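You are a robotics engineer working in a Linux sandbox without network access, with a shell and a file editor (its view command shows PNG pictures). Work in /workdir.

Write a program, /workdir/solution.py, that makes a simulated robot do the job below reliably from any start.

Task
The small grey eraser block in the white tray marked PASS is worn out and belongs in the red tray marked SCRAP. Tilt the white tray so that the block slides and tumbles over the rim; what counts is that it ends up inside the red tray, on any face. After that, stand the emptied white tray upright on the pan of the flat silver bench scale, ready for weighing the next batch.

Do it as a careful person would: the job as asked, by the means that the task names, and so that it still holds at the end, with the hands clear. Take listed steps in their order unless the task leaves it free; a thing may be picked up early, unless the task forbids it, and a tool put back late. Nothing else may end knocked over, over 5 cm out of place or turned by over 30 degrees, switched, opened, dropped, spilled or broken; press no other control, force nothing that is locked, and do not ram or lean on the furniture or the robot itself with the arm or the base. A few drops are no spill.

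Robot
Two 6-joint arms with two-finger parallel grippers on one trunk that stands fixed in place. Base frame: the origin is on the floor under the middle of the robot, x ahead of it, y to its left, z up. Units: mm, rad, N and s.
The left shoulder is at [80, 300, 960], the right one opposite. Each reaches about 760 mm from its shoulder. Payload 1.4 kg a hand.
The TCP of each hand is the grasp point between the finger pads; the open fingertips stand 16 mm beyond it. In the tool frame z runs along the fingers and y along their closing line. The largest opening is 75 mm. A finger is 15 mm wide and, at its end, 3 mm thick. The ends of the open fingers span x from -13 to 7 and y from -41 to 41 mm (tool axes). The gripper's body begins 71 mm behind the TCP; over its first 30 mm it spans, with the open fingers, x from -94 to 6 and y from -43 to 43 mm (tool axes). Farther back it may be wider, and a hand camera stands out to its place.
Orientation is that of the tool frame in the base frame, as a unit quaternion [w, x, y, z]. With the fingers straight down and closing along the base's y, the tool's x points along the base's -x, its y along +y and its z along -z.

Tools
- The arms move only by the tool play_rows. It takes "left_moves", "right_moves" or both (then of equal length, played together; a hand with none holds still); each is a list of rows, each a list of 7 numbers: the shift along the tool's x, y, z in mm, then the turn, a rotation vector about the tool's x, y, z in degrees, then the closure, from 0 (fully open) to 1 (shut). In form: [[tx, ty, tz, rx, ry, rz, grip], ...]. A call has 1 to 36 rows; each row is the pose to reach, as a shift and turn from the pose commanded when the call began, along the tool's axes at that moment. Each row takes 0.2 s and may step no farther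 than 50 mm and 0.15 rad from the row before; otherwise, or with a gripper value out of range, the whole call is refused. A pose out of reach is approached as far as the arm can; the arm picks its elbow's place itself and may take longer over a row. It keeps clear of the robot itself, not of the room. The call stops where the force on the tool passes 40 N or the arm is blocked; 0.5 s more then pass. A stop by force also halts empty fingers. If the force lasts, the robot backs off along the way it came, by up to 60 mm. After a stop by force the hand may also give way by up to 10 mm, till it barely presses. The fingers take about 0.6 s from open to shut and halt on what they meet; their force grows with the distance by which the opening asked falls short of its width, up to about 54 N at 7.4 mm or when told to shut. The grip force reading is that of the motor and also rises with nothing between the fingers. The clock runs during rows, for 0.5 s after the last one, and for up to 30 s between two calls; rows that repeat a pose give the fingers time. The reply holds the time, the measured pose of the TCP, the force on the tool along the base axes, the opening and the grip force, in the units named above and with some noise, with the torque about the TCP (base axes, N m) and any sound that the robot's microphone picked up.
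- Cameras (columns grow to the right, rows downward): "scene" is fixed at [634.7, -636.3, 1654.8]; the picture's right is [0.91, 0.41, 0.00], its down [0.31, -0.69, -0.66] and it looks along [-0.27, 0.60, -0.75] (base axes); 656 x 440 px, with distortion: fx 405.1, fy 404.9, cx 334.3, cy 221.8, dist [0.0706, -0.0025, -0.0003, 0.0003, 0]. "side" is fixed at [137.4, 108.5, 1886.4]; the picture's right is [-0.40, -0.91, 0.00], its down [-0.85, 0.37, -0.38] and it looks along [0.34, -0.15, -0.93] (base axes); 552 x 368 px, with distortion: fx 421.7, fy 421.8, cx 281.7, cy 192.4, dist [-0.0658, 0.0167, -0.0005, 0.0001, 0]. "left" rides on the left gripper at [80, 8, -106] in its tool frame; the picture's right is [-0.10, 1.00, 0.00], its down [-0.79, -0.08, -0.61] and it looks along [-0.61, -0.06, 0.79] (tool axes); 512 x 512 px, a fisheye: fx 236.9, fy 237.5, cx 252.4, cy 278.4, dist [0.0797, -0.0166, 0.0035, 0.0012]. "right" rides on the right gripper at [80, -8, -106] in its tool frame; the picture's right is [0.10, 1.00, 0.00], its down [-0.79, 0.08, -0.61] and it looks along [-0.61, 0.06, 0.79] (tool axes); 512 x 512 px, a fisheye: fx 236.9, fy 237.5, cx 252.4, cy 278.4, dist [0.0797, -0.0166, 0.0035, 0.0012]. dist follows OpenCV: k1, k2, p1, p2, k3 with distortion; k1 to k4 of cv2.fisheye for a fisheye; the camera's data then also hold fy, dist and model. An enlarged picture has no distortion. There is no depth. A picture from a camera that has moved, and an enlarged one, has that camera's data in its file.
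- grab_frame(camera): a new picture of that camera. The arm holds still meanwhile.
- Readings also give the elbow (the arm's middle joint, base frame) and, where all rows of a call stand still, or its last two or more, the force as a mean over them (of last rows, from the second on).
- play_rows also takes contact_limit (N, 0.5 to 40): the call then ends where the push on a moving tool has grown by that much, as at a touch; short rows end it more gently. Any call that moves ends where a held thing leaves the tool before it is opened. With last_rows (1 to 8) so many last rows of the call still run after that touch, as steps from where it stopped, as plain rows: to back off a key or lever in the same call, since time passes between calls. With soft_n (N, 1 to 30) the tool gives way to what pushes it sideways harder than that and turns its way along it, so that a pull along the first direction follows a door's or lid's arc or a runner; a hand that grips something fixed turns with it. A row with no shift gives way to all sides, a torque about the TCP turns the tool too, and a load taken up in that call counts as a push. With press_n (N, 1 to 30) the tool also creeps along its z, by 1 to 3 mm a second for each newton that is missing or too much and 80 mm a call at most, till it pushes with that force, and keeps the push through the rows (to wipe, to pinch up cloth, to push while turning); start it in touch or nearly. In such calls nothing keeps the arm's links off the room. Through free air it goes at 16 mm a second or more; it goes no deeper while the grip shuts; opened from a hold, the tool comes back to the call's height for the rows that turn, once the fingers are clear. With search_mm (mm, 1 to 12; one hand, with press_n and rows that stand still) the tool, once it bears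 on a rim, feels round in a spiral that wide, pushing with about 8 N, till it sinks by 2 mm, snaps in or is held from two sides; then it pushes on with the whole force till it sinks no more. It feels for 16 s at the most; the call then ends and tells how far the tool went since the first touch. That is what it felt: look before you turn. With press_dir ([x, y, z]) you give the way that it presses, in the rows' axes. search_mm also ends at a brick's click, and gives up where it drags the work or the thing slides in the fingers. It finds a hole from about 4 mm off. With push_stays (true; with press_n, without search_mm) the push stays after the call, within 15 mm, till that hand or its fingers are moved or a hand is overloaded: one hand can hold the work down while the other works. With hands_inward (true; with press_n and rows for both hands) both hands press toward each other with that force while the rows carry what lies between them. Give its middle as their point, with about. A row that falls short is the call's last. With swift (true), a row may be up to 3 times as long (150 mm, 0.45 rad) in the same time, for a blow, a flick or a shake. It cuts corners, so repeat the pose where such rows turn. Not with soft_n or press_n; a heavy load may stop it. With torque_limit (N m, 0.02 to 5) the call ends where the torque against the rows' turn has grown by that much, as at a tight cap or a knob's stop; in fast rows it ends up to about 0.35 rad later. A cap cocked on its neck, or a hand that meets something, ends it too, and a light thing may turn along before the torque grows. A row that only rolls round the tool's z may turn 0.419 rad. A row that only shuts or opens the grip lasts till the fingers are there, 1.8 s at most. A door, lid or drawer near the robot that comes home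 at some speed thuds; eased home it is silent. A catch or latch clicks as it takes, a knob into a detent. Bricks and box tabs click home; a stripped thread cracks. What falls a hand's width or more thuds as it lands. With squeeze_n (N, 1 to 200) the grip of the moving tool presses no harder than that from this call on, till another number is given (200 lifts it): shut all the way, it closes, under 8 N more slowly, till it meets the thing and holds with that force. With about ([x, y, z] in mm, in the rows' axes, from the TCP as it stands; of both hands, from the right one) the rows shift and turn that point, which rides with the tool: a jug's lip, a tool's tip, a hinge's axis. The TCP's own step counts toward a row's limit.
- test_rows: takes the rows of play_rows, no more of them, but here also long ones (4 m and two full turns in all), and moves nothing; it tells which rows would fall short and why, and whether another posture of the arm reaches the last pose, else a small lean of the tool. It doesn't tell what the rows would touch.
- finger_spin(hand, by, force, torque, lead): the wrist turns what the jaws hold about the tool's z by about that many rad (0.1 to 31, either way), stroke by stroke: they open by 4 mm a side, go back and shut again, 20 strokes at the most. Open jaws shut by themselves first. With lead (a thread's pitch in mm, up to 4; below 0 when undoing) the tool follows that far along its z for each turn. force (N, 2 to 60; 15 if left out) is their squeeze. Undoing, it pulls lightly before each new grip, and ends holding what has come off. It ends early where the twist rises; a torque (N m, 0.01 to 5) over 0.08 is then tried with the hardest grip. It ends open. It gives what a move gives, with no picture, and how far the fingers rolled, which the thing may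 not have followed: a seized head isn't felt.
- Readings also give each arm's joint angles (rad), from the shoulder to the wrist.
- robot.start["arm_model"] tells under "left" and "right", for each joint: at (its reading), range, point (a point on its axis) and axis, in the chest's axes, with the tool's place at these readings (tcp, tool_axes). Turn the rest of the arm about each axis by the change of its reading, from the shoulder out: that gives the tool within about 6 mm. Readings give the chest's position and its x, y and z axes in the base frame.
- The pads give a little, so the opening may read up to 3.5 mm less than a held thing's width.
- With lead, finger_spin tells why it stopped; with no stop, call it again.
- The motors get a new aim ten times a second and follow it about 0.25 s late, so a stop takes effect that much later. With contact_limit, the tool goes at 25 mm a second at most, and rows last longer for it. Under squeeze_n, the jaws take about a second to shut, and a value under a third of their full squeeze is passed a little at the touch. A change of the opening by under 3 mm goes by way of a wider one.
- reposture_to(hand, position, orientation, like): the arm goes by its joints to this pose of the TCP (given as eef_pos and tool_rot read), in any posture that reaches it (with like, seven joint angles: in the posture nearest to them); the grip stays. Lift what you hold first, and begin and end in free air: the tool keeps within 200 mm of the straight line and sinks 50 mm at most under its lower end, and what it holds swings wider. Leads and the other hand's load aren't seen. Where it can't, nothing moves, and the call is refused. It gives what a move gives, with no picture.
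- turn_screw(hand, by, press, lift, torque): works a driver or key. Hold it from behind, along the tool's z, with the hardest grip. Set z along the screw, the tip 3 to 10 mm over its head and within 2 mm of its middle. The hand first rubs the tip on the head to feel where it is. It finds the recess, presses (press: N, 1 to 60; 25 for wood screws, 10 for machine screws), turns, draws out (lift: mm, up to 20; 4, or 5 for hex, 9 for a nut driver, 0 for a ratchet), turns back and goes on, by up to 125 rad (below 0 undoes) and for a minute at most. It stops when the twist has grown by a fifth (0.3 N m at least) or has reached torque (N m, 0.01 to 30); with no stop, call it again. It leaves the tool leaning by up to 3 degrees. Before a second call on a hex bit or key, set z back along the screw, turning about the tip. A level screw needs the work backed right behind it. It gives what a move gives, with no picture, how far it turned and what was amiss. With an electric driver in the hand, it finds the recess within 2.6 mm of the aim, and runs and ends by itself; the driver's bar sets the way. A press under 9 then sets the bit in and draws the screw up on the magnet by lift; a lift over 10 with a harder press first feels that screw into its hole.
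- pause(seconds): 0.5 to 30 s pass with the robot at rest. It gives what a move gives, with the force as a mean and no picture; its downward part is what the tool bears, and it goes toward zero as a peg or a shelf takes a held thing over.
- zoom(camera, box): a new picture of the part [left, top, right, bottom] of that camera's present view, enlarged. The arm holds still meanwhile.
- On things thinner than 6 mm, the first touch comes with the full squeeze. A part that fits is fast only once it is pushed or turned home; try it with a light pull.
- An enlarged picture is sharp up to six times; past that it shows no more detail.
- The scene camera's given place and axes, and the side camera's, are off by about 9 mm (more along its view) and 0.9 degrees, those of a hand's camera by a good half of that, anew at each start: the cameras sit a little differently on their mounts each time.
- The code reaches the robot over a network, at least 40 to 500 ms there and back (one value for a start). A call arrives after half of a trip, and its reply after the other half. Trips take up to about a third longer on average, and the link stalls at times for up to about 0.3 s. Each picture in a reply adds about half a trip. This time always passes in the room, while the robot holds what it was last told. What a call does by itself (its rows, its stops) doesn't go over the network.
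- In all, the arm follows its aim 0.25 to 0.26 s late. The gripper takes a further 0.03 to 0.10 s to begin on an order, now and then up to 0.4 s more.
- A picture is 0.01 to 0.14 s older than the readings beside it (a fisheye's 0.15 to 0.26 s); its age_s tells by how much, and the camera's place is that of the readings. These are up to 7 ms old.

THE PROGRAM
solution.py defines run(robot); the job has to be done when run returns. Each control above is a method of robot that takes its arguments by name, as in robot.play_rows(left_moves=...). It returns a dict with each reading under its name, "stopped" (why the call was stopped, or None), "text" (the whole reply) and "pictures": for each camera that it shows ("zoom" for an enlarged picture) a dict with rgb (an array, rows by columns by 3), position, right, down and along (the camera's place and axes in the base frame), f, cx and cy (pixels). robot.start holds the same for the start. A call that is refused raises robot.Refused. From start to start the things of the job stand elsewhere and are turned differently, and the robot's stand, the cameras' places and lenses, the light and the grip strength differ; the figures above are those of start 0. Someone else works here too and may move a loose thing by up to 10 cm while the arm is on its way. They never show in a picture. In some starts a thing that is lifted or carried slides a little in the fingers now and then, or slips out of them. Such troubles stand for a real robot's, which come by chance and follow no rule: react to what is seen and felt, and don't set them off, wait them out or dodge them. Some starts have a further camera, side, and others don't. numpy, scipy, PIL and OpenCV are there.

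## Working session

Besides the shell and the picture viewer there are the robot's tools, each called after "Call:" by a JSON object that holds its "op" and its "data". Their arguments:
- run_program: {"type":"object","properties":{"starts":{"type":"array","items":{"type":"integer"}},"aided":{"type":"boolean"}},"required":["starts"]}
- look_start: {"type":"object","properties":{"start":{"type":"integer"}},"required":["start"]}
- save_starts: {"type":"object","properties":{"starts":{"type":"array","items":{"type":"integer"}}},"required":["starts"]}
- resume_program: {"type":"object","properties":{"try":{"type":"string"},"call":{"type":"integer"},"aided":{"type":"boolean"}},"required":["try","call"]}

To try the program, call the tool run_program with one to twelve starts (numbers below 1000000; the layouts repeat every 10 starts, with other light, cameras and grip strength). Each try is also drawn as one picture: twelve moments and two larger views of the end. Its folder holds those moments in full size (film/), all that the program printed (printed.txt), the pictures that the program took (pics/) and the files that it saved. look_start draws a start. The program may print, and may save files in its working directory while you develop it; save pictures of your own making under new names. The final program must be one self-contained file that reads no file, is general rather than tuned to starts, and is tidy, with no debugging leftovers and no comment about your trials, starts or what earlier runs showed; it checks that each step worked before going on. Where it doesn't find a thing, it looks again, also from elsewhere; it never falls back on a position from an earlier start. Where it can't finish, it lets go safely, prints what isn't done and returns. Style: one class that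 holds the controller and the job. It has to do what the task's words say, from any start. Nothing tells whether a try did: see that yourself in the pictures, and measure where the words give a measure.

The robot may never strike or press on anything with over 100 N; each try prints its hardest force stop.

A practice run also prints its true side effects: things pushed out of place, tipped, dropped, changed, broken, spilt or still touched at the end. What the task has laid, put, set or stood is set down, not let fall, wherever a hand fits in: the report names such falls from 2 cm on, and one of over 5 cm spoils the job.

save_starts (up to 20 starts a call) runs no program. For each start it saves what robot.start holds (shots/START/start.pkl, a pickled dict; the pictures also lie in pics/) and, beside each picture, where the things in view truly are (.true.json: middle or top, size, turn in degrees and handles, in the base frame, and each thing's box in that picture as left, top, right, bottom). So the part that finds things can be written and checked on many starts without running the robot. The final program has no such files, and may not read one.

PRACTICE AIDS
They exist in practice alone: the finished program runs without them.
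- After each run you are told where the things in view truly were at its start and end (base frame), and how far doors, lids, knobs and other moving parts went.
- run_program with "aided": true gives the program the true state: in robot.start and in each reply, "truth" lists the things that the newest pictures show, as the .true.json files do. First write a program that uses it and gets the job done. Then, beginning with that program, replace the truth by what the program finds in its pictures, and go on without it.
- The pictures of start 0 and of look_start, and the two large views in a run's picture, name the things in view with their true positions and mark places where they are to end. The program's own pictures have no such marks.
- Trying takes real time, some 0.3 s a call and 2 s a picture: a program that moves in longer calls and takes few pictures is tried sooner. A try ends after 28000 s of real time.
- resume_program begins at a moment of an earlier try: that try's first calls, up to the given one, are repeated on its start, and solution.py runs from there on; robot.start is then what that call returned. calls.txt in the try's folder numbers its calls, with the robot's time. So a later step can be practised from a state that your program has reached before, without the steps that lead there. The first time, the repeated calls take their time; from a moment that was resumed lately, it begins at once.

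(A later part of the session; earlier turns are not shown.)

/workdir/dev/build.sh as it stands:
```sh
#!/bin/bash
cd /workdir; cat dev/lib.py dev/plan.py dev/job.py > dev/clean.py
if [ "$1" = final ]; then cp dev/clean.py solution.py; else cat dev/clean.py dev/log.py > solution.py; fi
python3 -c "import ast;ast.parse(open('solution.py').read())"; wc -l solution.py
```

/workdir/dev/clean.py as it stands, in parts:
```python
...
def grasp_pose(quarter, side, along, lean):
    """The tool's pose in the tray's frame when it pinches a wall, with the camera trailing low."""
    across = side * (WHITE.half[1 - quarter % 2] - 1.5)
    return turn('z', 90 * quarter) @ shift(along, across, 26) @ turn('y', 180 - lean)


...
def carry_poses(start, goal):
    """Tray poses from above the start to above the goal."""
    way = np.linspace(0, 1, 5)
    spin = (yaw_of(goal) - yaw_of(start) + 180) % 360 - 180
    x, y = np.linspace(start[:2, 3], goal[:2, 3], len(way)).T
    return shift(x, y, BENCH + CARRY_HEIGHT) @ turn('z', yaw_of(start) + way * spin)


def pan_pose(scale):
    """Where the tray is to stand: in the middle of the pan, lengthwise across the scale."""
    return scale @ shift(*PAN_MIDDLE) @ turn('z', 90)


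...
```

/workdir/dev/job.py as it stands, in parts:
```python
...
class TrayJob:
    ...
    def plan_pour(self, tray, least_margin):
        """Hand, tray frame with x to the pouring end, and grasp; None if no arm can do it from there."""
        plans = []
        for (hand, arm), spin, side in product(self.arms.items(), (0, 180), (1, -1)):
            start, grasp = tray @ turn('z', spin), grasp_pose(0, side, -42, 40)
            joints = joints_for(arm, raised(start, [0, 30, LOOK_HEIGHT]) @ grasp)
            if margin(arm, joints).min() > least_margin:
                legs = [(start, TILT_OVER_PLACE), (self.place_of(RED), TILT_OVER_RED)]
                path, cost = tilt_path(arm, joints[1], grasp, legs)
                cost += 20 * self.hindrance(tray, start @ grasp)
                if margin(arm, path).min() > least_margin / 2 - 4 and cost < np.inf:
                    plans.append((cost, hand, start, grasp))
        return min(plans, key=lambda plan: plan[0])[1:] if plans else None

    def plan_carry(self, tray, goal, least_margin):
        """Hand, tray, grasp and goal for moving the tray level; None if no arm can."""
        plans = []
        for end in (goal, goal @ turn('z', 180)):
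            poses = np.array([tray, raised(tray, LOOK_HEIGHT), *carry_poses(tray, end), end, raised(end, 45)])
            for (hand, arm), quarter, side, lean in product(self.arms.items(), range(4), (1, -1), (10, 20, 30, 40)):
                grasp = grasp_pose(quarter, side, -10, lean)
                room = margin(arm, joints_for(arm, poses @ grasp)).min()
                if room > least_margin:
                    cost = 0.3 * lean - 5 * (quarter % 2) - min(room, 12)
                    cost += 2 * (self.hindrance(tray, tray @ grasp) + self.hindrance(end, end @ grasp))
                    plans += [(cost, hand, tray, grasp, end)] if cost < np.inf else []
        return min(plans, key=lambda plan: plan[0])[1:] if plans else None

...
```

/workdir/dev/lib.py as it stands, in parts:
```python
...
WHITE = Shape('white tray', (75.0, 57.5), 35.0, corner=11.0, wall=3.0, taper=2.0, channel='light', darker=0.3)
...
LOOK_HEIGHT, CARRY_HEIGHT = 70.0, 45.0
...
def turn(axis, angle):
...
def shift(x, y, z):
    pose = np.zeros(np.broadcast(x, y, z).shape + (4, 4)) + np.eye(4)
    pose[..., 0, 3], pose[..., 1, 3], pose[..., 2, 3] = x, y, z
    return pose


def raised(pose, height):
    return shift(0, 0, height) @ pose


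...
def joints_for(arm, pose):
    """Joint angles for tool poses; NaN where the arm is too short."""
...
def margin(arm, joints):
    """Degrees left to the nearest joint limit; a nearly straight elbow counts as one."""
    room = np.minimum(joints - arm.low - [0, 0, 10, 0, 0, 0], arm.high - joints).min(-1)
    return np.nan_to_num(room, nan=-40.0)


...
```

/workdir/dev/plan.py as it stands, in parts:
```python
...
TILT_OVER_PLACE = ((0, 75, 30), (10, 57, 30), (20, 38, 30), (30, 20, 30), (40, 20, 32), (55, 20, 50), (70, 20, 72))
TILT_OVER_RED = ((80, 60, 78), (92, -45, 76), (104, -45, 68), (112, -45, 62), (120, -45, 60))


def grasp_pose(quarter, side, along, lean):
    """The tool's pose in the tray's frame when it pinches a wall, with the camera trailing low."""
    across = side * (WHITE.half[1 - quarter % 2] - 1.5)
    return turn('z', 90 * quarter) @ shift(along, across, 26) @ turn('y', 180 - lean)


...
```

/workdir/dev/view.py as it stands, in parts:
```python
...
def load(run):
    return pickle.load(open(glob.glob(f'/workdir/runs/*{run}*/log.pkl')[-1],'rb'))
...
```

```bash
cd /workdir && sed -n 421,900p dev/job.py; cat /tmp/t9.py
```

```text
        self.load = None
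        for hand in self.arms:
            with suppress(*self.troubles):
                if self.closure[hand] == SHUT:
                    self.set_fingers(hand, AJAR)
                self.park(hand)

    def run(self):
        for _ in range(ROUNDS):
            try:
                self.survey()
                step = (self.plan_weighing, self.weigh) if self.tray_emptied() else (self.plan_pour, self.pour)
                if (self.tray_emptied() and self.tray_on_pan()) or not self.take_step(*step):
                    break
            except self.troubles as trouble:
                print(f'Trouble: {trouble}.')
                self.recover()
        checks = {'the block is not seen in the red tray': self.holds_block(RED),
                  'the white tray is not on the scale': len(self.found) == 3 and self.tray_on_pan()}
        undone = [what for what, done in checks.items() if not done]
        print(f"Not done: {'; '.join(undone)}." if undone else 'Done.')


def run(robot):
    TrayJob(robot).run()
# plan-level simulation over many placements
exec(open('/workdir/dev/view.py').read().split("if __name__")[0])
import time
D=load('011_start44'); L=D['log']
class R: start=D['start']; Refused=KeyError
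pic=[e for e in L if e['kind']=='pic' and not e['zoom'] and e['cam']=='side'][0]['pic']
base=make_view(pic,np.eye(4),np.array([[0,0,0,1.]]))
def synth(x0,y0):
    im=np.full(pic['rgb'].shape[:2],4.0,np.float32)
    def poly(P,v): cv2.fillPoly(im,[project(base,np.array(P,float)).round().astype(np.int32)],v)
    poly([(100,-600,900),(x0-115,-600,900),(x0-115,600,900),(100,600,900)],5.)
    for dx,dy,r in ((160,-160,22),(200,-230,18),(250,-170,22),(180,-40,45),(210,100,40)): poly(np.array([x0+dx,y0+dy,900])+r*circle(),3.)
    return dict(base,light=cv2.GaussianBlur(im,(0,0),.7))
rng=np.random.default_rng(int(sys.argv[1]))
for i in range(int(sys.argv[2])):
    x0,y0=rng.choice([450,500,550,600,650],p=[.2,.3,.2,.2,.1]),rng.choice([-150,-100,-50,0,50,100])
    a=np.radians(rng.uniform(-20,20)); r=rng.uniform(200,350); red=shift(x0+r*np.sin(a),y0-r*np.cos(a),900)@turn('z',rng.uniform(0,180))
    j=TrayJob(R); v=synth(x0,y0); mk=lambda p,b=None: SimpleNamespace(camera='side',view=v,place=p,sighted=None,block=b)
    j.found={RED:mk(red),SCALE:mk(shift(x0-10,y0+230,900)),WHITE:mk(shift(x0,y0,900)@turn('z',90),np.zeros(2))}
    out=[]
    def nudge():
        for _ in range(50):
            a=rng.uniform(0,6.3); r=rng.uniform(30,100); p=shift(r*np.cos(a),r*np.sin(a),0)@j.place_of(WHITE)@turn('z',rng.uniform(-20,20))
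            pts=ring(WHITE,p,3)
            if p[0,3]>x0-60 and not any(covers(s,j.place_of(s),pts).any() for s in (RED,SCALE)): j.found[WHITE].place=p; out.append(f'N({p[0,3]:.0f},{p[1,3]:.0f})'); return
    def rel(h,t,g,goal): j.found[WHITE].place=goal; out.append(f'R{h[0]}')
    def pour(h,t,g): j.poured=True; j.found[WHITE].block=None; out.append(f'P{h[0]}')
    def weigh(h,t,g,goal): j.set_on_pan=True; out.append(f'W{h[0]}')
    j.relocate=rel; t=time.time(); k=rng.integers(3)
    if k==0: nudge()
    while not j.poured and len(out)<6 and j.take_step(j.plan_pour,pour): pass
    if k==1: nudge()
    while j.poured and not j.set_on_pan and len(out)<9 and j.take_step(j.plan_weighing,weigh): pass
    if not j.set_on_pan or len(out)>3 or time.time()-t>15: print('OK  ' if j.set_on_pan else 'FAIL',x0,y0,red[:2,3].round(),*out,round(time.time()-t),flush=True)
```

```bash
cd /workdir && cat dev/view.py | head -12; cat > /tmp/m1.py <<'EOF'
exec(open('/workdir/dev/view.py').read().split("if __name__")[0])
D=load('011_start44')
class R: start=D['start']; Refused=KeyError
j=TrayJob(R)
for h,a in j.arms.items(): print(h,a.low.round(),a.high.round(),a.base,np.round(a.links),a.hand.round())
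def best(tray,goal,alongs=(-10,),leans=(10,20,30,40)):
    out=(-99,)
    for end in (goal, goal @ turn('z', 180)):
        poses = np.array([tray, raised(tray, LOOK_HEIGHT), *carry_poses(tray, end), end, raised(end, 45)])
        for (hand, arm), quarter, side, lean,along in product(j.arms.items(), range(4), (1, -1), leans,alongs):
            g=grasp_pose(quarter,side,along,lean); m=margin(arm,joints_for(arm,poses@g))
            out=max(out,(round(m.min()),hand,quarter,side,lean,along,int(m.argmin())))
    return out
for x0,y0 in ((500,0),(600,50),(600,-100),(650,0)):
    pan=pan_pose(shift(x0-10,y0+230,900))
    print('scale for',x0,y0)
    for name,kw in (('now',{}),('more',dict(alongs=(-10,-35),leans=(10,20,30,40,50)))):
      print(name)
      for dx in (0,30,60,100):
        print('  dx',dx,[best(shift(x0+dx,y0+dy,900)@turn('z',90),pan,**kw) for dy in (-80,0,40)])
EOF
OMP_NUM_THREADS=1 python3 /tmp/m1.py
```

```text
import sys,pickle,glob
exec(open('/workdir/dev/clean.py').read())
sys.path.insert(0,'/workdir/dev'); from pics import sheet
np.set_printoptions(precision=1,suppress=True,linewidth=170)
SH={s.name:s for s in (WHITE,RED,SCALE)}
def load(run):
    return pickle.load(open(glob.glob(f'/workdir/runs/*{run}*/log.pkl')[-1],'rb'))
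def full(v):
    return make_view(v,v['camera']@inv(make_view(v,np.eye(4),None)['camera']),v['blockers'])
def dots(im,v,P,col,k=1):
    for (u,w) in project(v,P.reshape(-1,3)):
        if abs(u)<4000: cv2.circle(im,(int(round((u+.5)*k-.5)),int(round((w+.5)*k-.5))),1,col,-1)
left [-172. -177.   12.  -73.  -87. -117.] [147.  27. 160. 101.  87. 117.] [ 60.2 300.  959.9] [ 20. 264. 252.  74.] [ 44.   0. 166.]
right [-147. -177.   12.  -73.  -87. -117.] [172.  27. 160. 101.  87. 117.] [  60.2 -300.   959.9] [ 20. 264. 252.  74.] [ 44.  -0. 166.]
scale for 500 0
now
  dx 0 [(19, 'left', 3, 1, 40, -10, 1), (41, 'left', 3, 1, 40, -10, 1), (47, 'left', 3, 1, 40, -10, 1)]
  dx 30 [(5, 'left', 3, 1, 40, -10, 1), (32, 'left', 3, 1, 40, -10, 1), (40, 'left', 3, 1, 40, -10, 1)]
  dx 60 [(-40, 'right', 3, 1, 40, -10, 3), (20, 'left', 3, 1, 40, -10, 1), (30, 'left', 3, 1, 40, -10, 1)]
  dx 100 [(-40, 'right', 3, 1, 40, -10, 1), (-6, 'left', 3, 1, 40, -10, 1), (10, 'left', 3, 1, 40, -10, 1)]
more
  dx 0 [(44, 'left', 3, 1, 50, -35, 1), (55, 'left', 3, 1, 50, -10, 7), (55, 'left', 3, 1, 50, -10, 7)]
  dx 30 [(37, 'left', 3, 1, 50, -35, 1), (49, 'left', 3, 1, 50, -10, 1), (55, 'left', 3, 1, 50, -10, 7)]
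  dx 60 [(28, 'left', 3, 1, 50, -35, 1), (47, 'left', 3, 1, 50, -35, 1), (49, 'left', 3, 1, 50, -35, 7)]
  dx 100 [(11, 'left', 3, 1, 50, -35, 1), (35, 'left', 3, 1, 50, -35, 1), (43, 'left', 3, 1, 50, -35, 1)]
scale for 600 50
now
  dx 0 [(-40, 'right', 3, 1, 40, -10, 0), (13, 'left', 3, 1, 40, -10, 1), (21, 'left', 3, 1, 40, -10, 1)]
  dx 30 [(-40, 'right', 3, 1, 40, -10, 0), (-40, 'right', 3, 1, 40, -10, 0), (2, 'left', 3, 1, 40, -10, 1)]
  dx 60 [(-40, 'right', 3, 1, 40, -10, 0), (-40, 'right', 3, 1, 40, -10, 0), (-40, 'right', 3, 1, 40, -10, 0)]
  dx 100 [(-40, 'right', 3, 1, 40, -10, 0), (-40, 'right', 3, 1, 40, -10, 0), (-40, 'right', 3, 1, 40, -10, 0)]
more
  dx 0 [(28, 'left', 3, 1, 50, -35, 1), (44, 'left', 3, 1, 50, -35, 1), (50, 'left', 3, 1, 50, -35, 1)]
  dx 30 [(15, 'left', 3, 1, 50, -35, 1), (34, 'left', 3, 1, 50, -35, 1), (40, 'left', 3, 1, 50, -35, 1)]
  dx 60 [(-7, 'left', 3, 1, 50, -35, 1), (21, 'left', 3, 1, 50, -35, 1), (28, 'left', 3, 1, 50, -35, 1)]
  dx 100 [(-40, 'right', 3, 1, 50, -10, 0), (-9, 'left', 3, 1, 50, -35, 1), (6, 'left', 3, 1, 50, -35, 1)]
scale for 600 -100
now
  dx 0 [(-40, 'right', 3, 1, 40, -10, 3), (-40, 'right', 3, 1, 40, -10, 1), (-40, 'right', 3, 1, 40, -10, 0)]
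  dx 30 [(-40, 'right', 3, 1, 40, -10, 1), (-40, 'right', 3, 1, 40, -10, 0), (-40, 'right', 3, 1, 40, -10, 0)]
  dx 60 [(-40, 'right', 3, 1, 40, -10, 0), (-40, 'right', 3, 1, 40, -10, 0), (-40, 'right', 3, 1, 40, -10, 0)]
  dx 100 [(-40, 'right', 3, 1, 40, -10, 0), (-40, 'right', 3, 1, 40, -10, 0), (-40, 'right', 3, 1, 40, -10, 0)]
more
  dx 0 [(-40, 'right', 3, 1, 50, -10, 4), (1, 'left', 3, 1, 50, -35, 1), (19, 'left', 3, 1, 50, -35, 1)]
  dx 30 [(-40, 'right', 3, 1, 50, -10, 4), (-40, 'right', 3, 1, 50, -10, 3), (3, 'left', 3, 1, 50, -35, 1)]
  dx 60 [(-40, 'right', 3, 1, 50, -10, 3), (-40, 'right', 3, 1, 50, -10, 1), (-40, 'right', 3, 1, 50, -10, 0)]
  dx 100 [(-40, 'right', 3, 1, 50, -10, 1), (-40, 'right', 3, 1, 50, -10, 0), (-40, 'right', 3, 1, 50, -10, 0)]
scale for 650 0
now
  dx 0 [(-40, 'right', 3, 1, 40, -10, 0), (-40, 'right', 3, 1, 40, -10, 0), (-40, 'right', 3, 1, 40, -10, 0)]
  dx 30 [(-40, 'right', 3, 1, 40, -10, 0), (-40, 'right', 3, 1, 40, -10, 0), (-40, 'right', 3, 1, 40, -10, 0)]
  dx 60 [(-40, 'right', 3, 1, 40, -10, 0), (-40, 'right', 3, 1, 40, -10, 0), (-40, 'right', 3, 1, 40, -10, 0)]
  dx 100 [(-40, 'right', 3, 1, 40, -10, 0), (-40, 'right', 3, 1, 40, -10, 0), (-40, 'right', 3, 1, 40, -10, 0)]
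more
  dx 0 [(-40, 'right', 3, 1, 50, -10, 1), (14, 'left', 3, 1, 50, -35, 1), (24, 'left', 3, 1, 50, -35, 1)]
  dx 30 [(-40, 'right', 3, 1, 50, -10, 0), (-12, 'left', 3, 1, 50, -35, 1), (7, 'left', 3, 1, 50, -35, 1)]
  dx 60 [(-40, 'right', 3, 1, 50, -10, 0), (-40, 'right', 3, 1, 50, -10, 0), (-40, 'right', 3, 1, 50, -10, 0)]
  dx 100 [(-40, 'right', 3, 1, 50, -10, 0), (-40, 'right', 3, 1, 50, -10, 0), (-40, 'right', 3, 1, 50, -10, 0)]
```

```bash
cd /workdir && python3 - <<'EOF'
import re
p='dev/plan.py'; s=open(p).read()
s=s.replace('''def grasp_pose(quarter, side, along, lean):
    """The tool's pose in the tray's frame when it pinches a wall, with the camera trailing low."""
    across = side * (WHITE.half[1 - quarter % 2] - 1.5)
    return turn('z', 90 * quarter) @ shift(along, across, 26) @ turn('y', 180 - lean)
''','''def grasp_pose(quarter, side, inset, lean):
    """The tool's pose in the tray's frame when it pinches a wall that far from its near end."""
    length, width = np.roll(WHITE.half, quarter)
    return turn('z', 90 * quarter) @ shift(inset - length, side * (width - 1.5), 26) @ turn('y', 180 - lean)
''')
s=s.replace('''TILT_OVER_RED = ((80, 60, 78), (92, -45, 76), (104, -45, 68), (112, -45, 62), (120, -45, 60))
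''','''TILT_OVER_RED = ((80, 60, 78), (92, -45, 76), (104, -45, 68), (112, -45, 62), (120, -45, 60))
# Pinches as (inset, lean); leaning farther reaches farther, but brings the hand's camera down to the bench.
POUR_PINCH = (33, 40)
CARRY_PINCHES = ((50, 10), (50, 20), (50, 30), (50, 40), (33, 40), (33, 47))
''')
open(p,'w').write(s)
p='dev/job.py'; s=open(p).read()
s=s.replace("grasp_pose(0, side, -42, 40)","grasp_pose(0, side, *POUR_PINCH)")
s=s.replace('''            for (hand, arm), quarter, side, lean in product(self.arms.items(), range(4), (1, -1), (10, 20, 30, 40)):
                grasp = grasp_pose(quarter, side, -10, lean)
                room = margin(arm, joints_for(arm, poses @ grasp)).min()
                if room > least_margin:
                    cost = 0.3 * lean - 5 * (quarter % 2) - min(room, 12)
''','''            for (hand, arm), quarter, side, pinch in product(self.arms.items(), range(4), (1, -1), CARRY_PINCHES):
                grasp = grasp_pose(quarter, side, *pinch)
                room = margin(arm, joints_for(arm, poses @ grasp)).min()
                if room > least_margin:
                    cost = 3 * CARRY_PINCHES.index(pinch) - 5 * (quarter % 2) - min(room, 12)
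''')
open(p,'w').write(s)
EOF
dev/build.sh; export OMP_NUM_THREADS=1; (timeout 500 python3 /tmp/t9.py 1 40 > /tmp/o1.txt &  timeout 500 python3 /tmp/t9.py 2 40 > /tmp/o2.txt; wait); cat /tmp/o1.txt /tmp/o2.txt
```

```text
1047 solution.py
OK   600 100 [ 562. -216.] Rl Pr N(542,31) Wl 10
OK   500 0 [ 542. -238.] N(597,-10) Rr Pr Wl 1
OK   550 100 [ 469. -236.] N(605,149) Rl Pl Wl 7
Trouble: no arm reaches far enough.
FAIL 600 -150 [ 667. -445.] N(678,-106) 33
OK   600 -100 [ 568. -299.] Rr Pr N(620,-89) Rr Wl 1
Trouble: no arm reaches far enough.
FAIL 600 50 [ 613. -153.] N(677,8) 11
OK   550 -100 [ 593. -328.] N(631,-66) Rr Pr Rr Wl 1
OK   650 -50 [ 603. -374.] Rr Pr N(626,-173) Rr Wl 13
OK   650 100 [ 583. -145.] N(611,71) Rl Pl Wl 7
OK   500 0 [ 550. -293.] N(559,13) Rl Pr Wl 1
OK   500 0 [ 547. -204.] N(581,-18) Rl Pr Wl 0
OK   450 -150 [ 445. -364.] N(426,-172) Rr Pr Wr 1
OK   550 50 [ 535. -236.] Rl Pr N(498,95) Wl 0
Trouble: no arm reaches far enough.
FAIL 650 100 [ 633. -127.] 7
OK   550 50 [ 616. -207.] Rl Pr N(532,-0) Wl 0
OK   500 -100 [ 403. -390.] N(572,-152) Rr Pr Wr 0
Trouble: no arm reaches far enough.
FAIL 650 50 [ 698. -207.] N(670,88) 4
OK   450 -150 [ 500. -359.] N(527,-180) Rr Pr Wr 0
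Trouble: no arm reaches far enough.
FAIL 650 -100 [ 568. -330.] Rr Pr 9
OK   600 0 [ 494. -331.] N(586,30) Rl Pr Wl 0
Trouble: no arm reaches far enough.
FAIL 650 50 [ 582. -178.] N(604,90) 3
OK   600 50 [ 653. -205.] Rl Pr N(632,-56) Rr Wl 3
OK   500 -50 [ 536. -391.] N(571,-91) Rr Pr Wl 0
OK   450 -100 [ 353. -410.] N(535,-92) Rr Pr Wr 0
Trouble: no arm reaches far enough.
FAIL 650 100 [ 685. -133.] N(649,67) 5
OK   600 -100 [ 549. -317.] Rr Pr Rr Wl 0
OK   600 0 [ 625. -231.] Rl Pr N(542,56) Wl 0
```

```bash
cd /workdir && dev/build.sh && cat dev/log.py | head -60 && echo 'CARRY_PINCHES = ((33, 47),)' >> solution.py
```

```text
1047 solution.py


# ---- DEV LOGGING
import pickle, time as _time, traceback, inspect
np.set_printoptions(precision=1, suppress=True, linewidth=170)
LOG = []; STATE = {}
_fit, _run = fit, run
def _slim(view):
    return {k: v for k, v in view.items() if k not in ('light', 'red', 'r', 'g', 'b')}
def _where():
    return '<'.join(f.function for f in inspect.stack(0)[2:9] if f.function not in ('run', 'recognise', '<genexpr>', '<listcomp>', '_job', 'look_past_load', 'sight_tray', '<module>', '_run_code', '_run_module_as_main'))
def fit(view, shape, guess, pivot, doubt, reach):
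    pose, support = _fit(view, shape, guess, pivot, doubt, reach)
    w = _where()
    if view['rgb'].shape[0] not in (440, 368) or 'dist' not in view or view.get('dist') is None:
        lk = max(likeness(view, shape, pose), likeness(view, shape, pose @ turn('z', 180)))
        LOG.append(dict(kind='fit', where=w, view=_slim(view), shape=shape.name, guess=guess, pivot=pivot, doubt=doubt, reach=reach, pose=pose, support=support, like=lk, truth=STATE.get('truth'), t=STATE.get('t')))
        d = to_vector(pose @ inv(guess))[3:]
        LOG.append(dict(kind='text', text=f"{STATE.get('t')} fit {shape.name} {w} sup {support:.2f} like {lk:.2f} at {pose[:3,3]} moved {pose[:3,3]-guess[:3,3]} {d}"))
    return pose, support
_block_in = block_in
def block_in(view, tray):
    b = _block_in(view, tray); LOG.append(dict(kind='text', text=f"{STATE.get('t')} block {_where()} {b}")); return b
_sight = TrayJob.sight
def sight(self, hand, shape, guess):
    n = len(LOG); p = _sight(self, hand, shape, guess); fits = [e for e in LOG[n:] if e['kind'] == 'fit']
    rest = [e for e in LOG[n:] if e['kind'] != 'fit' and ' fit ' not in e.get('text', '')]
    best = max(fits, key=lambda e: e['support'] * e['like'] + 0.04 * (e is fits[0])); best['guess'] = guess
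    d = to_vector(best['pose'] @ inv(guess))[3:]
    LOG[n:] = rest + [best, dict(kind='text', text=f"{STATE.get('t')} fit {shape.name} {best['where']} sup {best['support']:.2f} like {best['like']:.2f} at {(best['pose'] if p is None else p)[:3,3]} moved {best['pose'][:3,3]-guess[:3,3]} {d} narrow {fits[0]['support']:.2f}")]
    return p
TrayJob.sight = sight
class Proxy:
    def __init__(s, robot): s._r = robot; s.start = robot.start; s.Refused = robot.Refused
    def __getattr__(s, name):
        def call(**kw):
            rep = getattr(s._r, name)(**kw); w = _where()
            if 'truth' in rep and rep['pictures']: STATE['truth'] = rep['truth']
            if 'time' in rep:
                STATE['t'] = rep['time']; h = kw.get('hand') or ('left' if 'left_moves' in kw else 'right')
                extra = [l for l in rep['text'].split('\n') if not l.startswith(('time', 'left_', 'right_', 'chest', 'left joints allow', 'right joints allow', 'truth'))]
                LOG.append(dict(kind='text', text=f"{rep['time']} {name} {w} {h} n={len(kw.get(h + '_moves', []))} at {rep[h + '_eef_pos']} F {rep[h + '_wrist_force']} gap {rep[h + '_finger_gap']} {rep[h + '_finger_force']} {extra or ''}"))
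            for k, p in rep['pictures'].items():
                LOG.append(dict(kind='pic', where=w, cam=kw.get('camera'), zoom=k == 'zoom', pic=p, truth=rep.get('truth'), t=STATE.get('t')))
                tr = [(t['name'][:5], t['centre'], t['yaw'], t['tilt']) for t in rep.get('truth', []) if t['name'] in ('deck eraser block', 'parts tray', 'bench scale')]
                LOG.append(dict(kind='text', text=f"   pic {kw.get('camera')} {k} {w} {tr or ''}"))
            return rep
        return call
def run(robot):
    job = TrayJob(Proxy(robot)); t0 = _time.process_time()
    import builtins
    def _print(*a): builtins.print(STATE.get('t'), ' '.join(map(str, a))[:80]); LOG.append(dict(kind='text', text='PRINT ' + ' '.join(map(str, a))))
    globals()['print'] = _print
    try: job.run()
    finally:
        LOG.append(dict(kind='text', text=f'offsets {[a.offset for a in job.arms.values()]} errors {job.camera_errors} cpu {round(_time.process_time() - t0)}'))
        pickle.dump(dict(start=robot.start, log=LOG, sightings=job.sightings), open('log.pkl', 'wb'))
        open('trace.txt', 'w').write('\n'.join(e['text'] for e in LOG if e['kind'] == 'text') + '\n')
```

Call:
{"op": "run_program", "data": {"starts": [44,47,55]}}

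```text
start 44: the program ran to its end; ended at 270 s after 152 calls; force stops 0; side effects: none; picture: runs/013_start44/film.png
truly, at the start (base frame, mm): deck eraser block middle [600.0, 50.0, 921.0], turned -90.0 degrees; parts tray middle [540.0, -259.0, 917.0], turned 83.0 degrees; parts tray middle [600.0, 50.0, 917.0], turned -90.0 degrees; bench scale pan top [608.0, 280.0, 918.0], turned -90.0 degrees; bench scale tare button middle [504.0, 225.0, 919.0], slid to -0.0 (shut 0.0, open 2.0); bench scale middle [590.0, 280.0, 909.0], turned -90.0 degrees; dust roller middle [810.0, 449.0, 912.0], turned -90.0 degrees; test coupon middle [810.0, 150.0, 901.0], turned -82.0 degrees
truly, at the end (base frame, mm): deck eraser block middle [530.0, -266.0, 921.0], turned 113.0 degrees; parts tray middle [540.0, -258.0, 917.0], turned 83.0 degrees; parts tray middle [604.0, 279.0, 935.0], turned -90.0 degrees; bench scale pan top [608.0, 280.0, 918.0], turned -90.0 degrees; bench scale tare button middle [504.0, 225.0, 919.0], slid to -0.0 (shut 0.0, open 2.0); bench scale middle [590.0, 280.0, 909.0], turned -90.0 degrees
truly, parts that move: bench scale tare button slides from 0 (shut) to 2 (open) mm: -0 at the start, -0 to -0 on the way, -0 at the end; dust roller drum turns from 0 (shut) to 360 (open) degrees: -0 at the start, -0 to -0 on the way, -0 at the end; main switch turns from 0 (shut) to 90 (open) degrees: 90 at the start, 90 to 90 on the way, 90 at the end; number pad ok key slides from 0 (shut) to 2 (open) mm: -0 at the start, -0 to -0 on the way, -0 at the end
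42.9 Trouble: the left hand did not arrive.
94.5 Trouble: the left hand did not arrive.
264.1 Done.

start 47: the program ran to its end; ended at 164 s after 95 calls; force stops 0; side effects: none; picture: runs/013_start47/film.png
truly, at the start (base frame, mm): deck eraser block middle [500.0, -50.0, 921.0], turned -90.0 degrees; parts tray middle [497.0, -381.0, 917.0], turned 126.0 degrees; parts tray middle [500.0, -50.0, 917.0], turned -90.0 degrees; bench scale pan top [508.0, 180.0, 918.0], turned -90.0 degrees; bench scale tare button middle [404.0, 125.0, 919.0], slid to -0.0 (shut 0.0, open 2.0); bench scale middle [490.0, 180.0, 909.0], turned -90.0 degrees; suction cup middle [660.0, -210.0, 920.0], turned 10.0 degrees; main switch middle [347.0, 649.0, 800.0], turned to 90.0 degrees (shut 0.0, open 90.0); torn suction cup middle [700.0, -280.0, 920.0], turned 10.0 degrees; dust roller middle [710.0, 349.0, 912.0], turned -90.0 degrees; test coupon middle [680.0, -90.0, 901.0], turned -104.0 degrees; suction cup middle [750.0, -220.0, 920.0], turned 10.0 degrees
truly, at the end (base frame, mm): deck eraser block middle [476.0, -395.0, 921.0], turned 119.0 degrees; parts tray middle [497.0, -381.0, 917.0], turned 126.0 degrees; parts tray middle [513.0, 178.0, 935.0], turned -90.0 degrees; bench scale pan top [508.0, 180.0, 918.0], turned -90.0 degrees; bench scale tare button middle [404.0, 125.0, 919.0], slid to -0.0 (shut 0.0, open 2.0); bench scale middle [490.0, 180.0, 909.0], turned -90.0 degrees; main switch middle [347.0, 649.0, 800.0], turned to 90.0 degrees (shut 0.0, open 90.0); suction cup middle [660.0, -210.0, 920.0], turned 10.0 degrees
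truly, parts that move: bench scale tare button slides from 0 (shut) to 2 (open) mm: -0 at the start, -0 to -0 on the way, -0 at the end; main switch turns from 0 (shut) to 90 (open) degrees: 90 at the start, 90 to 90 on the way, 90 at the end; exposure timer turns from 0 (shut) to 180 (open) degrees: 0 at the start, 0 to 0 on the way, 0 at the end; dust roller drum turns from 0 (shut) to 360 (open) degrees: -0 at the start, -0 to -0 on the way, -0 at the end; number pad ok key slides from 0 (shut) to 2 (open) mm: -0 at the start, -0 to -0 on the way, -0 at the end
156.8 Done.

start 55: the program ran to its end; ended at 121 s after 68 calls; force stops 0; side effects: none; picture: runs/013_start55/film.png
truly, at the start (base frame, mm): deck eraser block middle [500.0, -100.0, 921.0], turned -90.0 degrees; parts tray middle [484.0, -443.0, 917.0], turned 68.0 degrees; parts tray middle [500.0, -100.0, 917.0], turned -90.0 degrees; bench scale pan top [508.0, 130.0, 918.0], turned -90.0 degrees; bench scale tare button middle [404.0, 75.0, 919.0], slid to -0.0 (shut 0.0, open 2.0); bench scale middle [490.0, 130.0, 909.0], turned -90.0 degrees; main switch middle [347.0, 599.0, 800.0], turned to 90.0 degrees (shut 0.0, open 90.0); suction cup middle [660.0, -260.0, 920.0], turned 10.0 degrees; dust roller middle [710.0, 299.0, 912.0], turned -90.0 degrees; torn suction cup middle [700.0, -330.0, 920.0], turned 10.0 degrees; test coupon middle [680.0, -140.0, 901.0], turned -104.0 degrees; suction cup middle [750.0, -270.0, 920.0], turned 10.0 degrees
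truly, at the end (base frame, mm): deck eraser block middle [468.0, -444.0, 921.0], turned 92.0 degrees; parts tray middle [484.0, -441.0, 917.0], turned 67.0 degrees; parts tray middle [505.0, 128.0, 935.0], turned -90.0 degrees; bench scale pan top [508.0, 130.0, 918.0], turned -90.0 degrees; bench scale tare button middle [404.0, 75.0, 919.0], slid to -0.0 (shut 0.0, open 2.0); bench scale middle [490.0, 130.0, 909.0], turned -90.0 degrees; main switch middle [347.0, 599.0, 800.0], turned to 90.0 degrees (shut 0.0, open 90.0); suction cup middle [660.0, -260.0, 920.0], turned 10.0 degrees
truly, parts that move: bench scale tare button slides from 0 (shut) to 2 (open) mm: -0 at the start, -0 to -0 on the way, -0 at the end; main switch turns from 0 (shut) to 90 (open) degrees: 90 at the start, 90 to 90 on the way, 90 at the end; dust roller drum turns from 0 (shut) to 360 (open) degrees: -0 at the start, -0 to -0 on the way, -0 at the end; number pad ok key slides from 0 (shut) to 2 (open) mm: -0 at the start, -0 to -0 on the way, -0 at the end
112.0 Done.
```

```bash
cd /workdir && grep -v "pic " runs/013_start44/trace.txt | grep -v "fit .* find" | cut -c1-330 | awk 'NR<=60'
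```

```text
2.0 play_rows move<settle<park<survey left n=7 at [396.4, 299.6, 984.8] F [1.2, 0.2, -1.6] gap 75.0 0.1 
4.9 play_rows move<park<survey left n=10 at [270.5, 355.6, 1093.6] F [1.0, -0.4, 4.2] gap 75.0 0.1 
7.0 play_rows move<settle<park<survey right n=7 at [306.7, -296.8, 985.9] F [-0.6, 0.0, -3.1] gap 75.0 0.1 
9.7 play_rows move<park<survey right n=10 at [268.8, -356.6, 1094.7] F [0.1, 3.1, -0.1] gap 75.0 0.0 
9.7 block find<survey None
9.7 block find<survey [ 14.6 -10.4]
21.3 play_rows move<move_tool<pick<relocate<take_step left n=18 at [565.4, 130.8, 999.7] F [-5.0, 2.9, -2.0] gap 38.1 0.0 
21.3 fit white tray sight<sight<pick<relocate<take_step sup 0.62 like 1.00 at [592.5  50.3 899.8] moved [ 1.7 -7.5  2.4] [-1.  -0.8 -0.7] narrow 0.62
21.3 block pick<relocate<take_step [-19.7 -23.6]
24.9 play_rows move<settle<pick<relocate<take_step left n=4 at [573.9, 121.8, 968.3] F [1.1, 0.5, 1.9] gap 38.1 0.1 
25.8 play_rows move<settle<pick<relocate<take_step left n=1 at [572.3, 121.1, 962.6] F [-4.9, 2.8, -0.4] gap 38.1 0.1 
25.8 fit white tray sight<sight<pick<relocate<take_step sup 0.64 like 1.00 at [591.9  51.5 899.6] moved [ 1.5 -0.1 -0.5] [-0.6 -0.6 -1.5] narrow 0.60
29.2 play_rows move<settle<pick<relocate<take_step left n=4 at [574.6, 121.0, 926.2] F [4.6, -2.5, 1.5] gap 38.1 0.1 
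30.7 play_rows move<set_fingers<pick<relocate<take_step left n=3 at [573.7, 119.7, 923.9] F [0.2, -0.8, 3.0] gap 2.4 50.0 
32.2 play_rows move<settle<pick<relocate<take_step left n=4 at [567.2, 125.0, 932.3] F [-1.0, -0.3, -3.6] gap 2.4 49.8 
32.2 fit white tray check_load<pick<relocate<take_step sup 0.61 like 0.00 at [581.9  54.6 906.9] moved [-1.5  0.5  2.6] [ 0.   0.2 -0.3]
35.2 play_rows move<follow<carry<relocate<take_step left n=9 at [585.0, 105.9, 962.7] F [-11.4, 3.6, -5.0] gap 2.4 49.8 
36.3 play_rows move<move_tool<put<relocate<take_step left n=2 at [586.6, 106.3, 949.1] F [0.0, -0.7, 0.9] gap 2.4 50.4 
36.3 fit white tray check_load<put<relocate<take_step sup 0.43 like 0.24 at [567.6  35.4 932.6] moved [0.7 0.9 8. ] [-3.9 -7.2  0.3]
38.0 play_rows move<settle<lower<put<relocate<take_step left n=3 at [598.6, 101.0, 934.7] F [-12.7, 4.1, -3.0] gap 2.4 50.3 
38.9 play_rows move<settle<lower<put<relocate<take_step left n=1 at [598.8, 99.4, 936.1] F [-6.7, 3.6, -0.8] gap 2.4 49.9 
39.8 play_rows move<settle<lower<put<relocate<take_step left n=1 at [599.6, 99.3, 935.7] F [6.5, -1.3, 4.5] gap 2.4 49.4 
41.3 play_rows move<settle<lower<put<relocate<take_step left n=4 at [603.1, 97.1, 932.1] F [8.9, -2.1, 6.3] gap 2.4 50.4 
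42.9 play_rows move<settle<lower<put<relocate<take_step left n=4 at [602.8, 97.1, 930.6] F [4.3, -0.8, 6.9] gap 2.4 50.0 
PRINT Trouble: the left hand did not arrive.
46.1 play_rows move<go_back<recover left n=13 at [567.9, 128.1, 936.0] F [3.7, -2.3, 0.7] gap 2.4 50.3 
47.2 play_rows move<settle<lower<recover left n=2 at [578.0, 117.9, 940.8] F [-9.0, 3.5, -2.5] gap 2.4 50.5 
48.5 play_rows move<settle<lower<recover left n=2 at [580.9, 119.2, 933.9] F [-10.9, 4.8, -2.2] gap 2.4 50.1 
49.3 play_rows move<settle<lower<recover left n=1 at [582.2, 119.5, 933.5] F [-4.3, 1.0, 0.5] gap 2.4 49.9 
51.0 play_rows move<settle<lower<recover left n=4 at [589.8, 118.2, 929.6] F [-0.5, 1.4, 2.9] gap 2.4 50.1 
52.4 play_rows move<settle<lower<recover left n=4 at [589.4, 118.0, 928.8] F [-1.0, 0.7, 3.8] gap 2.4 50.2 
53.9 play_rows move<set_fingers<lower<recover left n=3 at [579.7, 121.5, 921.3] F [0.1, -1.1, 5.6] gap 37.5 0.1 
55.6 play_rows move<settle<park<lower<recover left n=5 at [569.1, 125.0, 966.5] F [-5.8, 1.7, -2.6] gap 37.5 0.0 
60.1 play_rows move<park<lower<recover left n=19 at [272.6, 358.2, 1097.2] F [1.2, -2.3, 2.5] gap 37.5 0.1 
60.1 block find<survey None
60.1 block find<survey [ 13.3 -10.9]
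71.7 play_rows move<move_tool<pick<relocate<take_step left n=18 at [570.7, 117.9, 996.1] F [-5.1, 3.6, -2.0] gap 37.5 0.0 
71.7 fit white tray sight<sight<pick<relocate<take_step sup 0.65 like 1.00 at [598.5  46.2 899.6] moved [-1.7  0.9 -0.6] [ 0.   0.  -1.1] narrow 0.65
71.7 block pick<relocate<take_step [-18.7 -25.4]
75.4 play_rows move<settle<pick<relocate<take_step left n=4 at [581.7, 111.9, 970.9] F [0.0, -0.1, 0.9] gap 37.5 0.0 
76.3 play_rows move<settle<pick<relocate<take_step left n=1 at [576.9, 115.4, 958.2] F [3.3, -2.2, 1.4] gap 37.5 0.1 
77.2 play_rows move<settle<pick<relocate<take_step left n=1 at [575.7, 116.1, 957.9] F [-6.1, 2.7, -2.3] gap 37.5 0.1 
77.2 fit white tray sight<sight<pick<relocate<take_step sup 0.61 like 1.00 at [600.7  49.  900.4] moved [3.  2.5 1. ] [-0.4 -0.6 -1.5] narrow 0.57
80.8 play_rows move<settle<pick<relocate<take_step left n=4 at [582.8, 118.1, 935.1] F [-1.1, 0.2, 2.0] gap 37.5 0.0 
81.7 play_rows move<settle<pick<relocate<take_step left n=1 at [581.4, 120.1, 927.0] F [-2.0, -0.1, 1.0] gap 37.5 0.1 
83.3 play_rows move<set_fingers<pick<relocate<take_step left n=3 at [581.6, 119.8, 925.6] F [-0.3, -0.3, 0.9] gap 2.4 49.4 
84.8 play_rows move<settle<pick<relocate<take_step left n=4 at [574.3, 123.6, 936.0] F [-3.8, 0.1, -3.2] gap 2.4 50.0 
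84.8 fit white tray check_load<pick<relocate<take_step sup 0.61 like 0.00 at [587.5  54.  908.5] moved [-4.4  0.3  0.4] [ 0.1  0.9 -0.4]
87.7 play_rows move<follow<carry<relocate<take_step left n=9 at [593.6, 102.1, 964.2] F [-5.9, 1.2, -1.2] gap 2.4 49.7 
88.8 play_rows move<move_tool<put<relocate<take_step left n=2 at [595.9, 102.9, 950.3] F [5.0, -3.0, 2.4] gap 2.4 50.3 
88.8 fit white tray check_load<put<relocate<take_step sup 0.44 like 0.10 at [576.1  33.  934.7] moved [ 0.3  1.2 10.7] [-4.9 -9.8  0.3]
90.6 play_rows move<settle<lower<put<relocate<take_step left n=3 at [611.5, 95.6, 938.6] F [-13.6, 4.0, -3.3] gap 2.4 49.9 
91.7 play_rows move<settle<lower<put<relocate<take_step left n=2 at [611.2, 95.1, 939.0] F [-3.0, 2.0, 0.4] gap 2.4 49.7 
92.8 play_rows move<settle<lower<put<relocate<take_step left n=2 at [611.3, 95.1, 938.5] F [6.6, -1.7, 6.0] gap 2.4 50.2 
94.5 play_rows move<settle<lower<put<relocate<take_step left n=5 at [613.3, 94.4, 935.1] F [3.5, -0.1, 8.0] gap 2.4 50.2 
PRINT Trouble: the left hand did not arrive.
97.8 play_rows move<go_back<recover left n=13 at [578.1, 124.5, 938.9] F [-0.6, 0.7, -2.7] gap 2.4 49.6 
99.0 play_rows move<settle<lower<recover left n=3 at [589.5, 115.6, 938.0] F [-10.5, 2.5, -4.2] gap 2.4 49.9 
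100.0 play_rows move<settle<lower<recover left n=1 at [592.5, 115.0, 938.0] F [-4.3, 1.0, -0.1] gap 2.4 50.0 
100.8 play_rows move<settle<lower<recover left n=1 at [592.8, 115.3, 937.7] F [2.1, -2.3, 3.1] gap 2.4 49.9 
```

View /workdir/runs/013_start44/film.png

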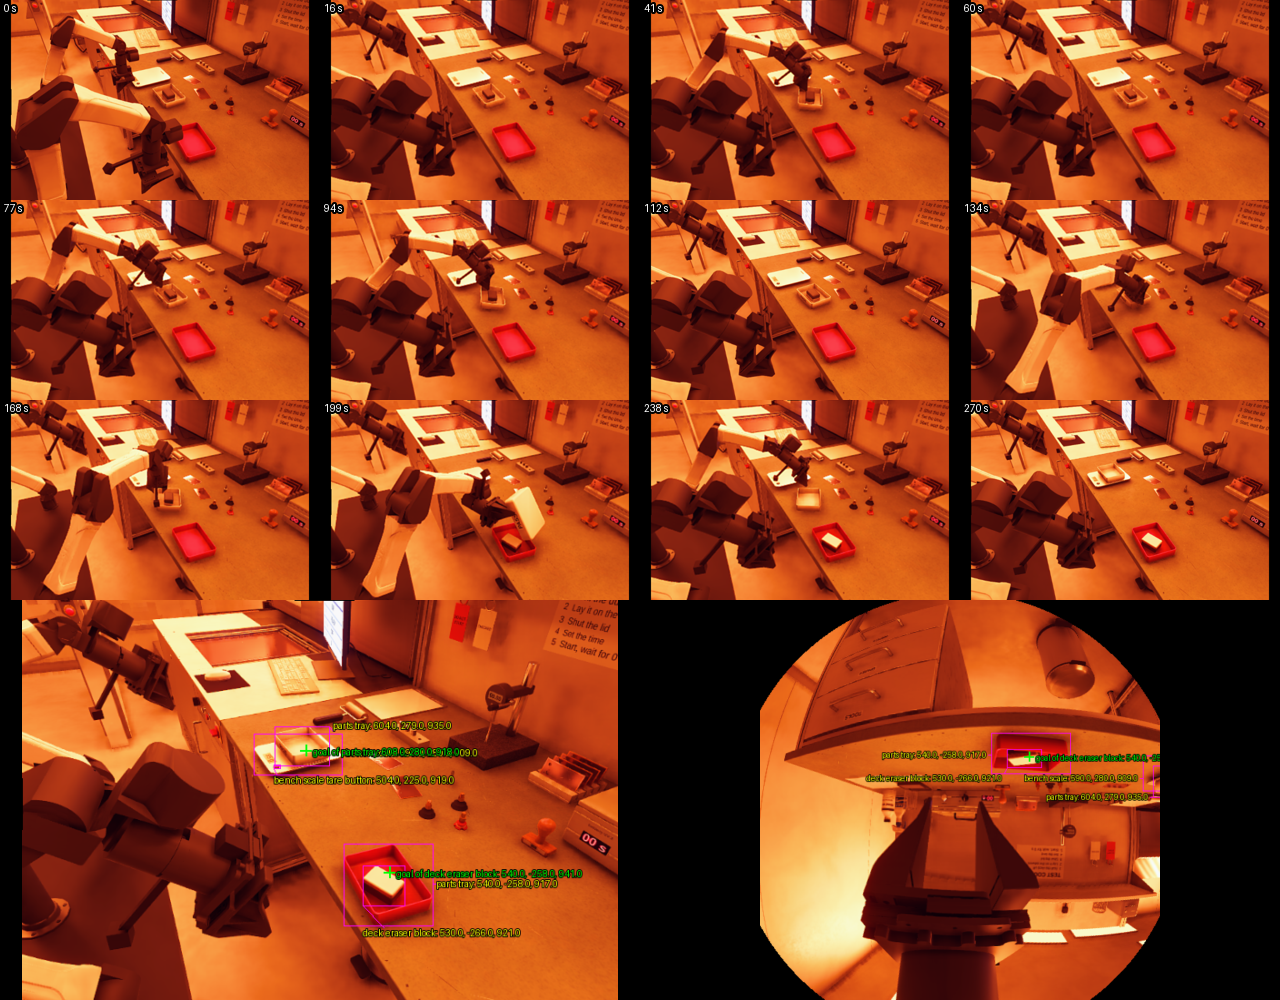

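```bash
cd /workdir && python3 dev/view.py 013_start44 'check_load' 30 90 && grep -v "pic " runs/013_start44/trace.txt | grep -v "fit .* find" | cut -c1-230 | awk 'NR>66' | grep -v play_rows
```

```text
111.7 block find<survey [ 14.5 -11.2]
125.2 fit white tray sight<sight<pick<relocate<take_step sup 0.54 like 1.00 at [614.8  42.5 899.9] moved [13.6  4.4 11. ] [ 0.5 -2.6  0.4] narrow 0.54
125.2 block pick<relocate<take_step [ 30.1 -35.2]
130.5 fit white tray sight<sight<pick<relocate<take_step sup 0.48 like 1.00 at [615.   42.7 900.5] moved [1.7 0.9 1.1] [ 0.3 -0.3  0.5] narrow 0.48
138.2 fit white tray check_load<pick<relocate<take_step sup 0.42 like 0.08 at [609.4  39.5 914.7] moved [ 0.2  0.1 -3.7] [-0.6  0.5 -0.1]
143.0 fit white tray check_load<put<relocate<take_step sup 0.50 like 0.00 at [567.2  21.4 919.1] moved [-1.7  0.7  0.4] [0.7 0.5 0.1]
156.4 block find<survey None
156.4 block find<survey [  7.4 -12.8]
168.1 fit white tray sight<sight<pick<pour<take_step sup 0.64 like 1.00 at [577.3  26.3 899.7] moved [-0.2  8.4  0.7] [ 1.3 -0.3  1.5] narrow 0.64
168.1 block pick<pour<take_step [ 29.3 -15.2]
173.7 fit white tray sight<sight<pick<pour<take_step sup 0.59 like 1.00 at [577.4  24.7 900.6] moved [0.  0.4 1.4] [ 0.  -0.1 -0. ] narrow 0.59
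180.1 fit white tray check_load<pick<pour<take_step sup 0.58 like 1.00 at [572.6  18.5 916. ] moved [ 0.9 -2.8 -0. ] [ 0.1  0.2 -0.3]
186.9 fit white tray check_load<pour<take_step sup 0.49 like 0.00 at [ 585.7  -20.9 1036.5] moved [ 0.8 -1.3 -1.4] [-0.9  0.4 -0.3]
186.9 fit red tray sight<sight<sight_goal<pour<take_step sup 0.81 like 1.00 at [ 531.7 -256.8  899.2] moved [-0.3 -0.4 -2.7] [ 0.4 -0.1  0.1] narrow 0.81
191.2 fit white tray check_load<pour<take_step sup 0.52 like 0.00 at [ 560.  -322.4 1049.2] moved [-0.6  0.4 -0.3] [-0.1  0.6 -0.2]
191.2 fit red tray sight<sight<sight_goal<pour<take_step sup 0.89 like 1.00 at [ 529.6 -264.6  898.8] moved [-2.7 -7.6 -0.9] [-0.8  0.3 -0.3] narrow 0.79
212.2 fit white tray check_load<put<pour<take_step sup 0.53 like 1.00 at [572.9  19.7 915.2] moved [-0.4 -1.7  0.2] [ 0.4 -0.5 -0.3]
224.1 block find<survey [ 3.9 -6.2]
224.1 block find<survey None
234.8 fit white tray sight<sight<pick<weigh<take_step sup 0.61 like 1.00 at [578.3  26.2 900.9] moved [-1.4 -1.6  1.5] [-0.4 -0.3 -1.9] narrow 0.61
234.8 block pick<weigh<take_step None
239.4 fit white tray sight<sight<pick<weigh<take_step sup 0.56 like 1.00 at [580.7  29.4 900.7] moved [2.  2.2 0.2] [-0.1 -0.4  0.2] narrow 0.56
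248.1 fit white tray check_load<pick<weigh<take_step sup 0.47 like 0.12 at [577.4  32.  917.9] moved [-0.1  0.6  2.5] [ 0.2 -0.  -0.5]
252.6 fit white tray check_load<weigh<take_step sup 0.57 like 0.07 at [598.2 285.  930.1] moved [4.9 0.9 0.2] [-0.   0.4  1. ]
252.6 fit scale sight<sight<sight_goal<weigh<take_step sup 0.70 like 0.45 at [583.8 286.1 900.8] moved [ 5.1 -0.9  1. ] [-0.2 -1.2  0.2] narrow 0.70
254.0 fit white tray check_load<put<weigh<take_step sup 0.56 like 0.07 at [600.4 285.1 929.2] moved [ 2.7 -0.3 -0.6] [-0.2 -0.3  0.1]
264.1 block find<survey [ 4.8 -6.1]
264.1 block find<survey None
PRINT Done.
offsets [array([ 0. , -0.4, -0.1,  2.2,  1.7, -0.4]), array([ 0. ,  0.1,  0.1,  3. , -0.8,  1.4])] errors {'scene': [array([-2.2, -3.7]), array([-3.9, -2.8]), array([-1., -0.]), array([-1.6,  3.5]), array([-2.8,  1.1]), array([-3.
```

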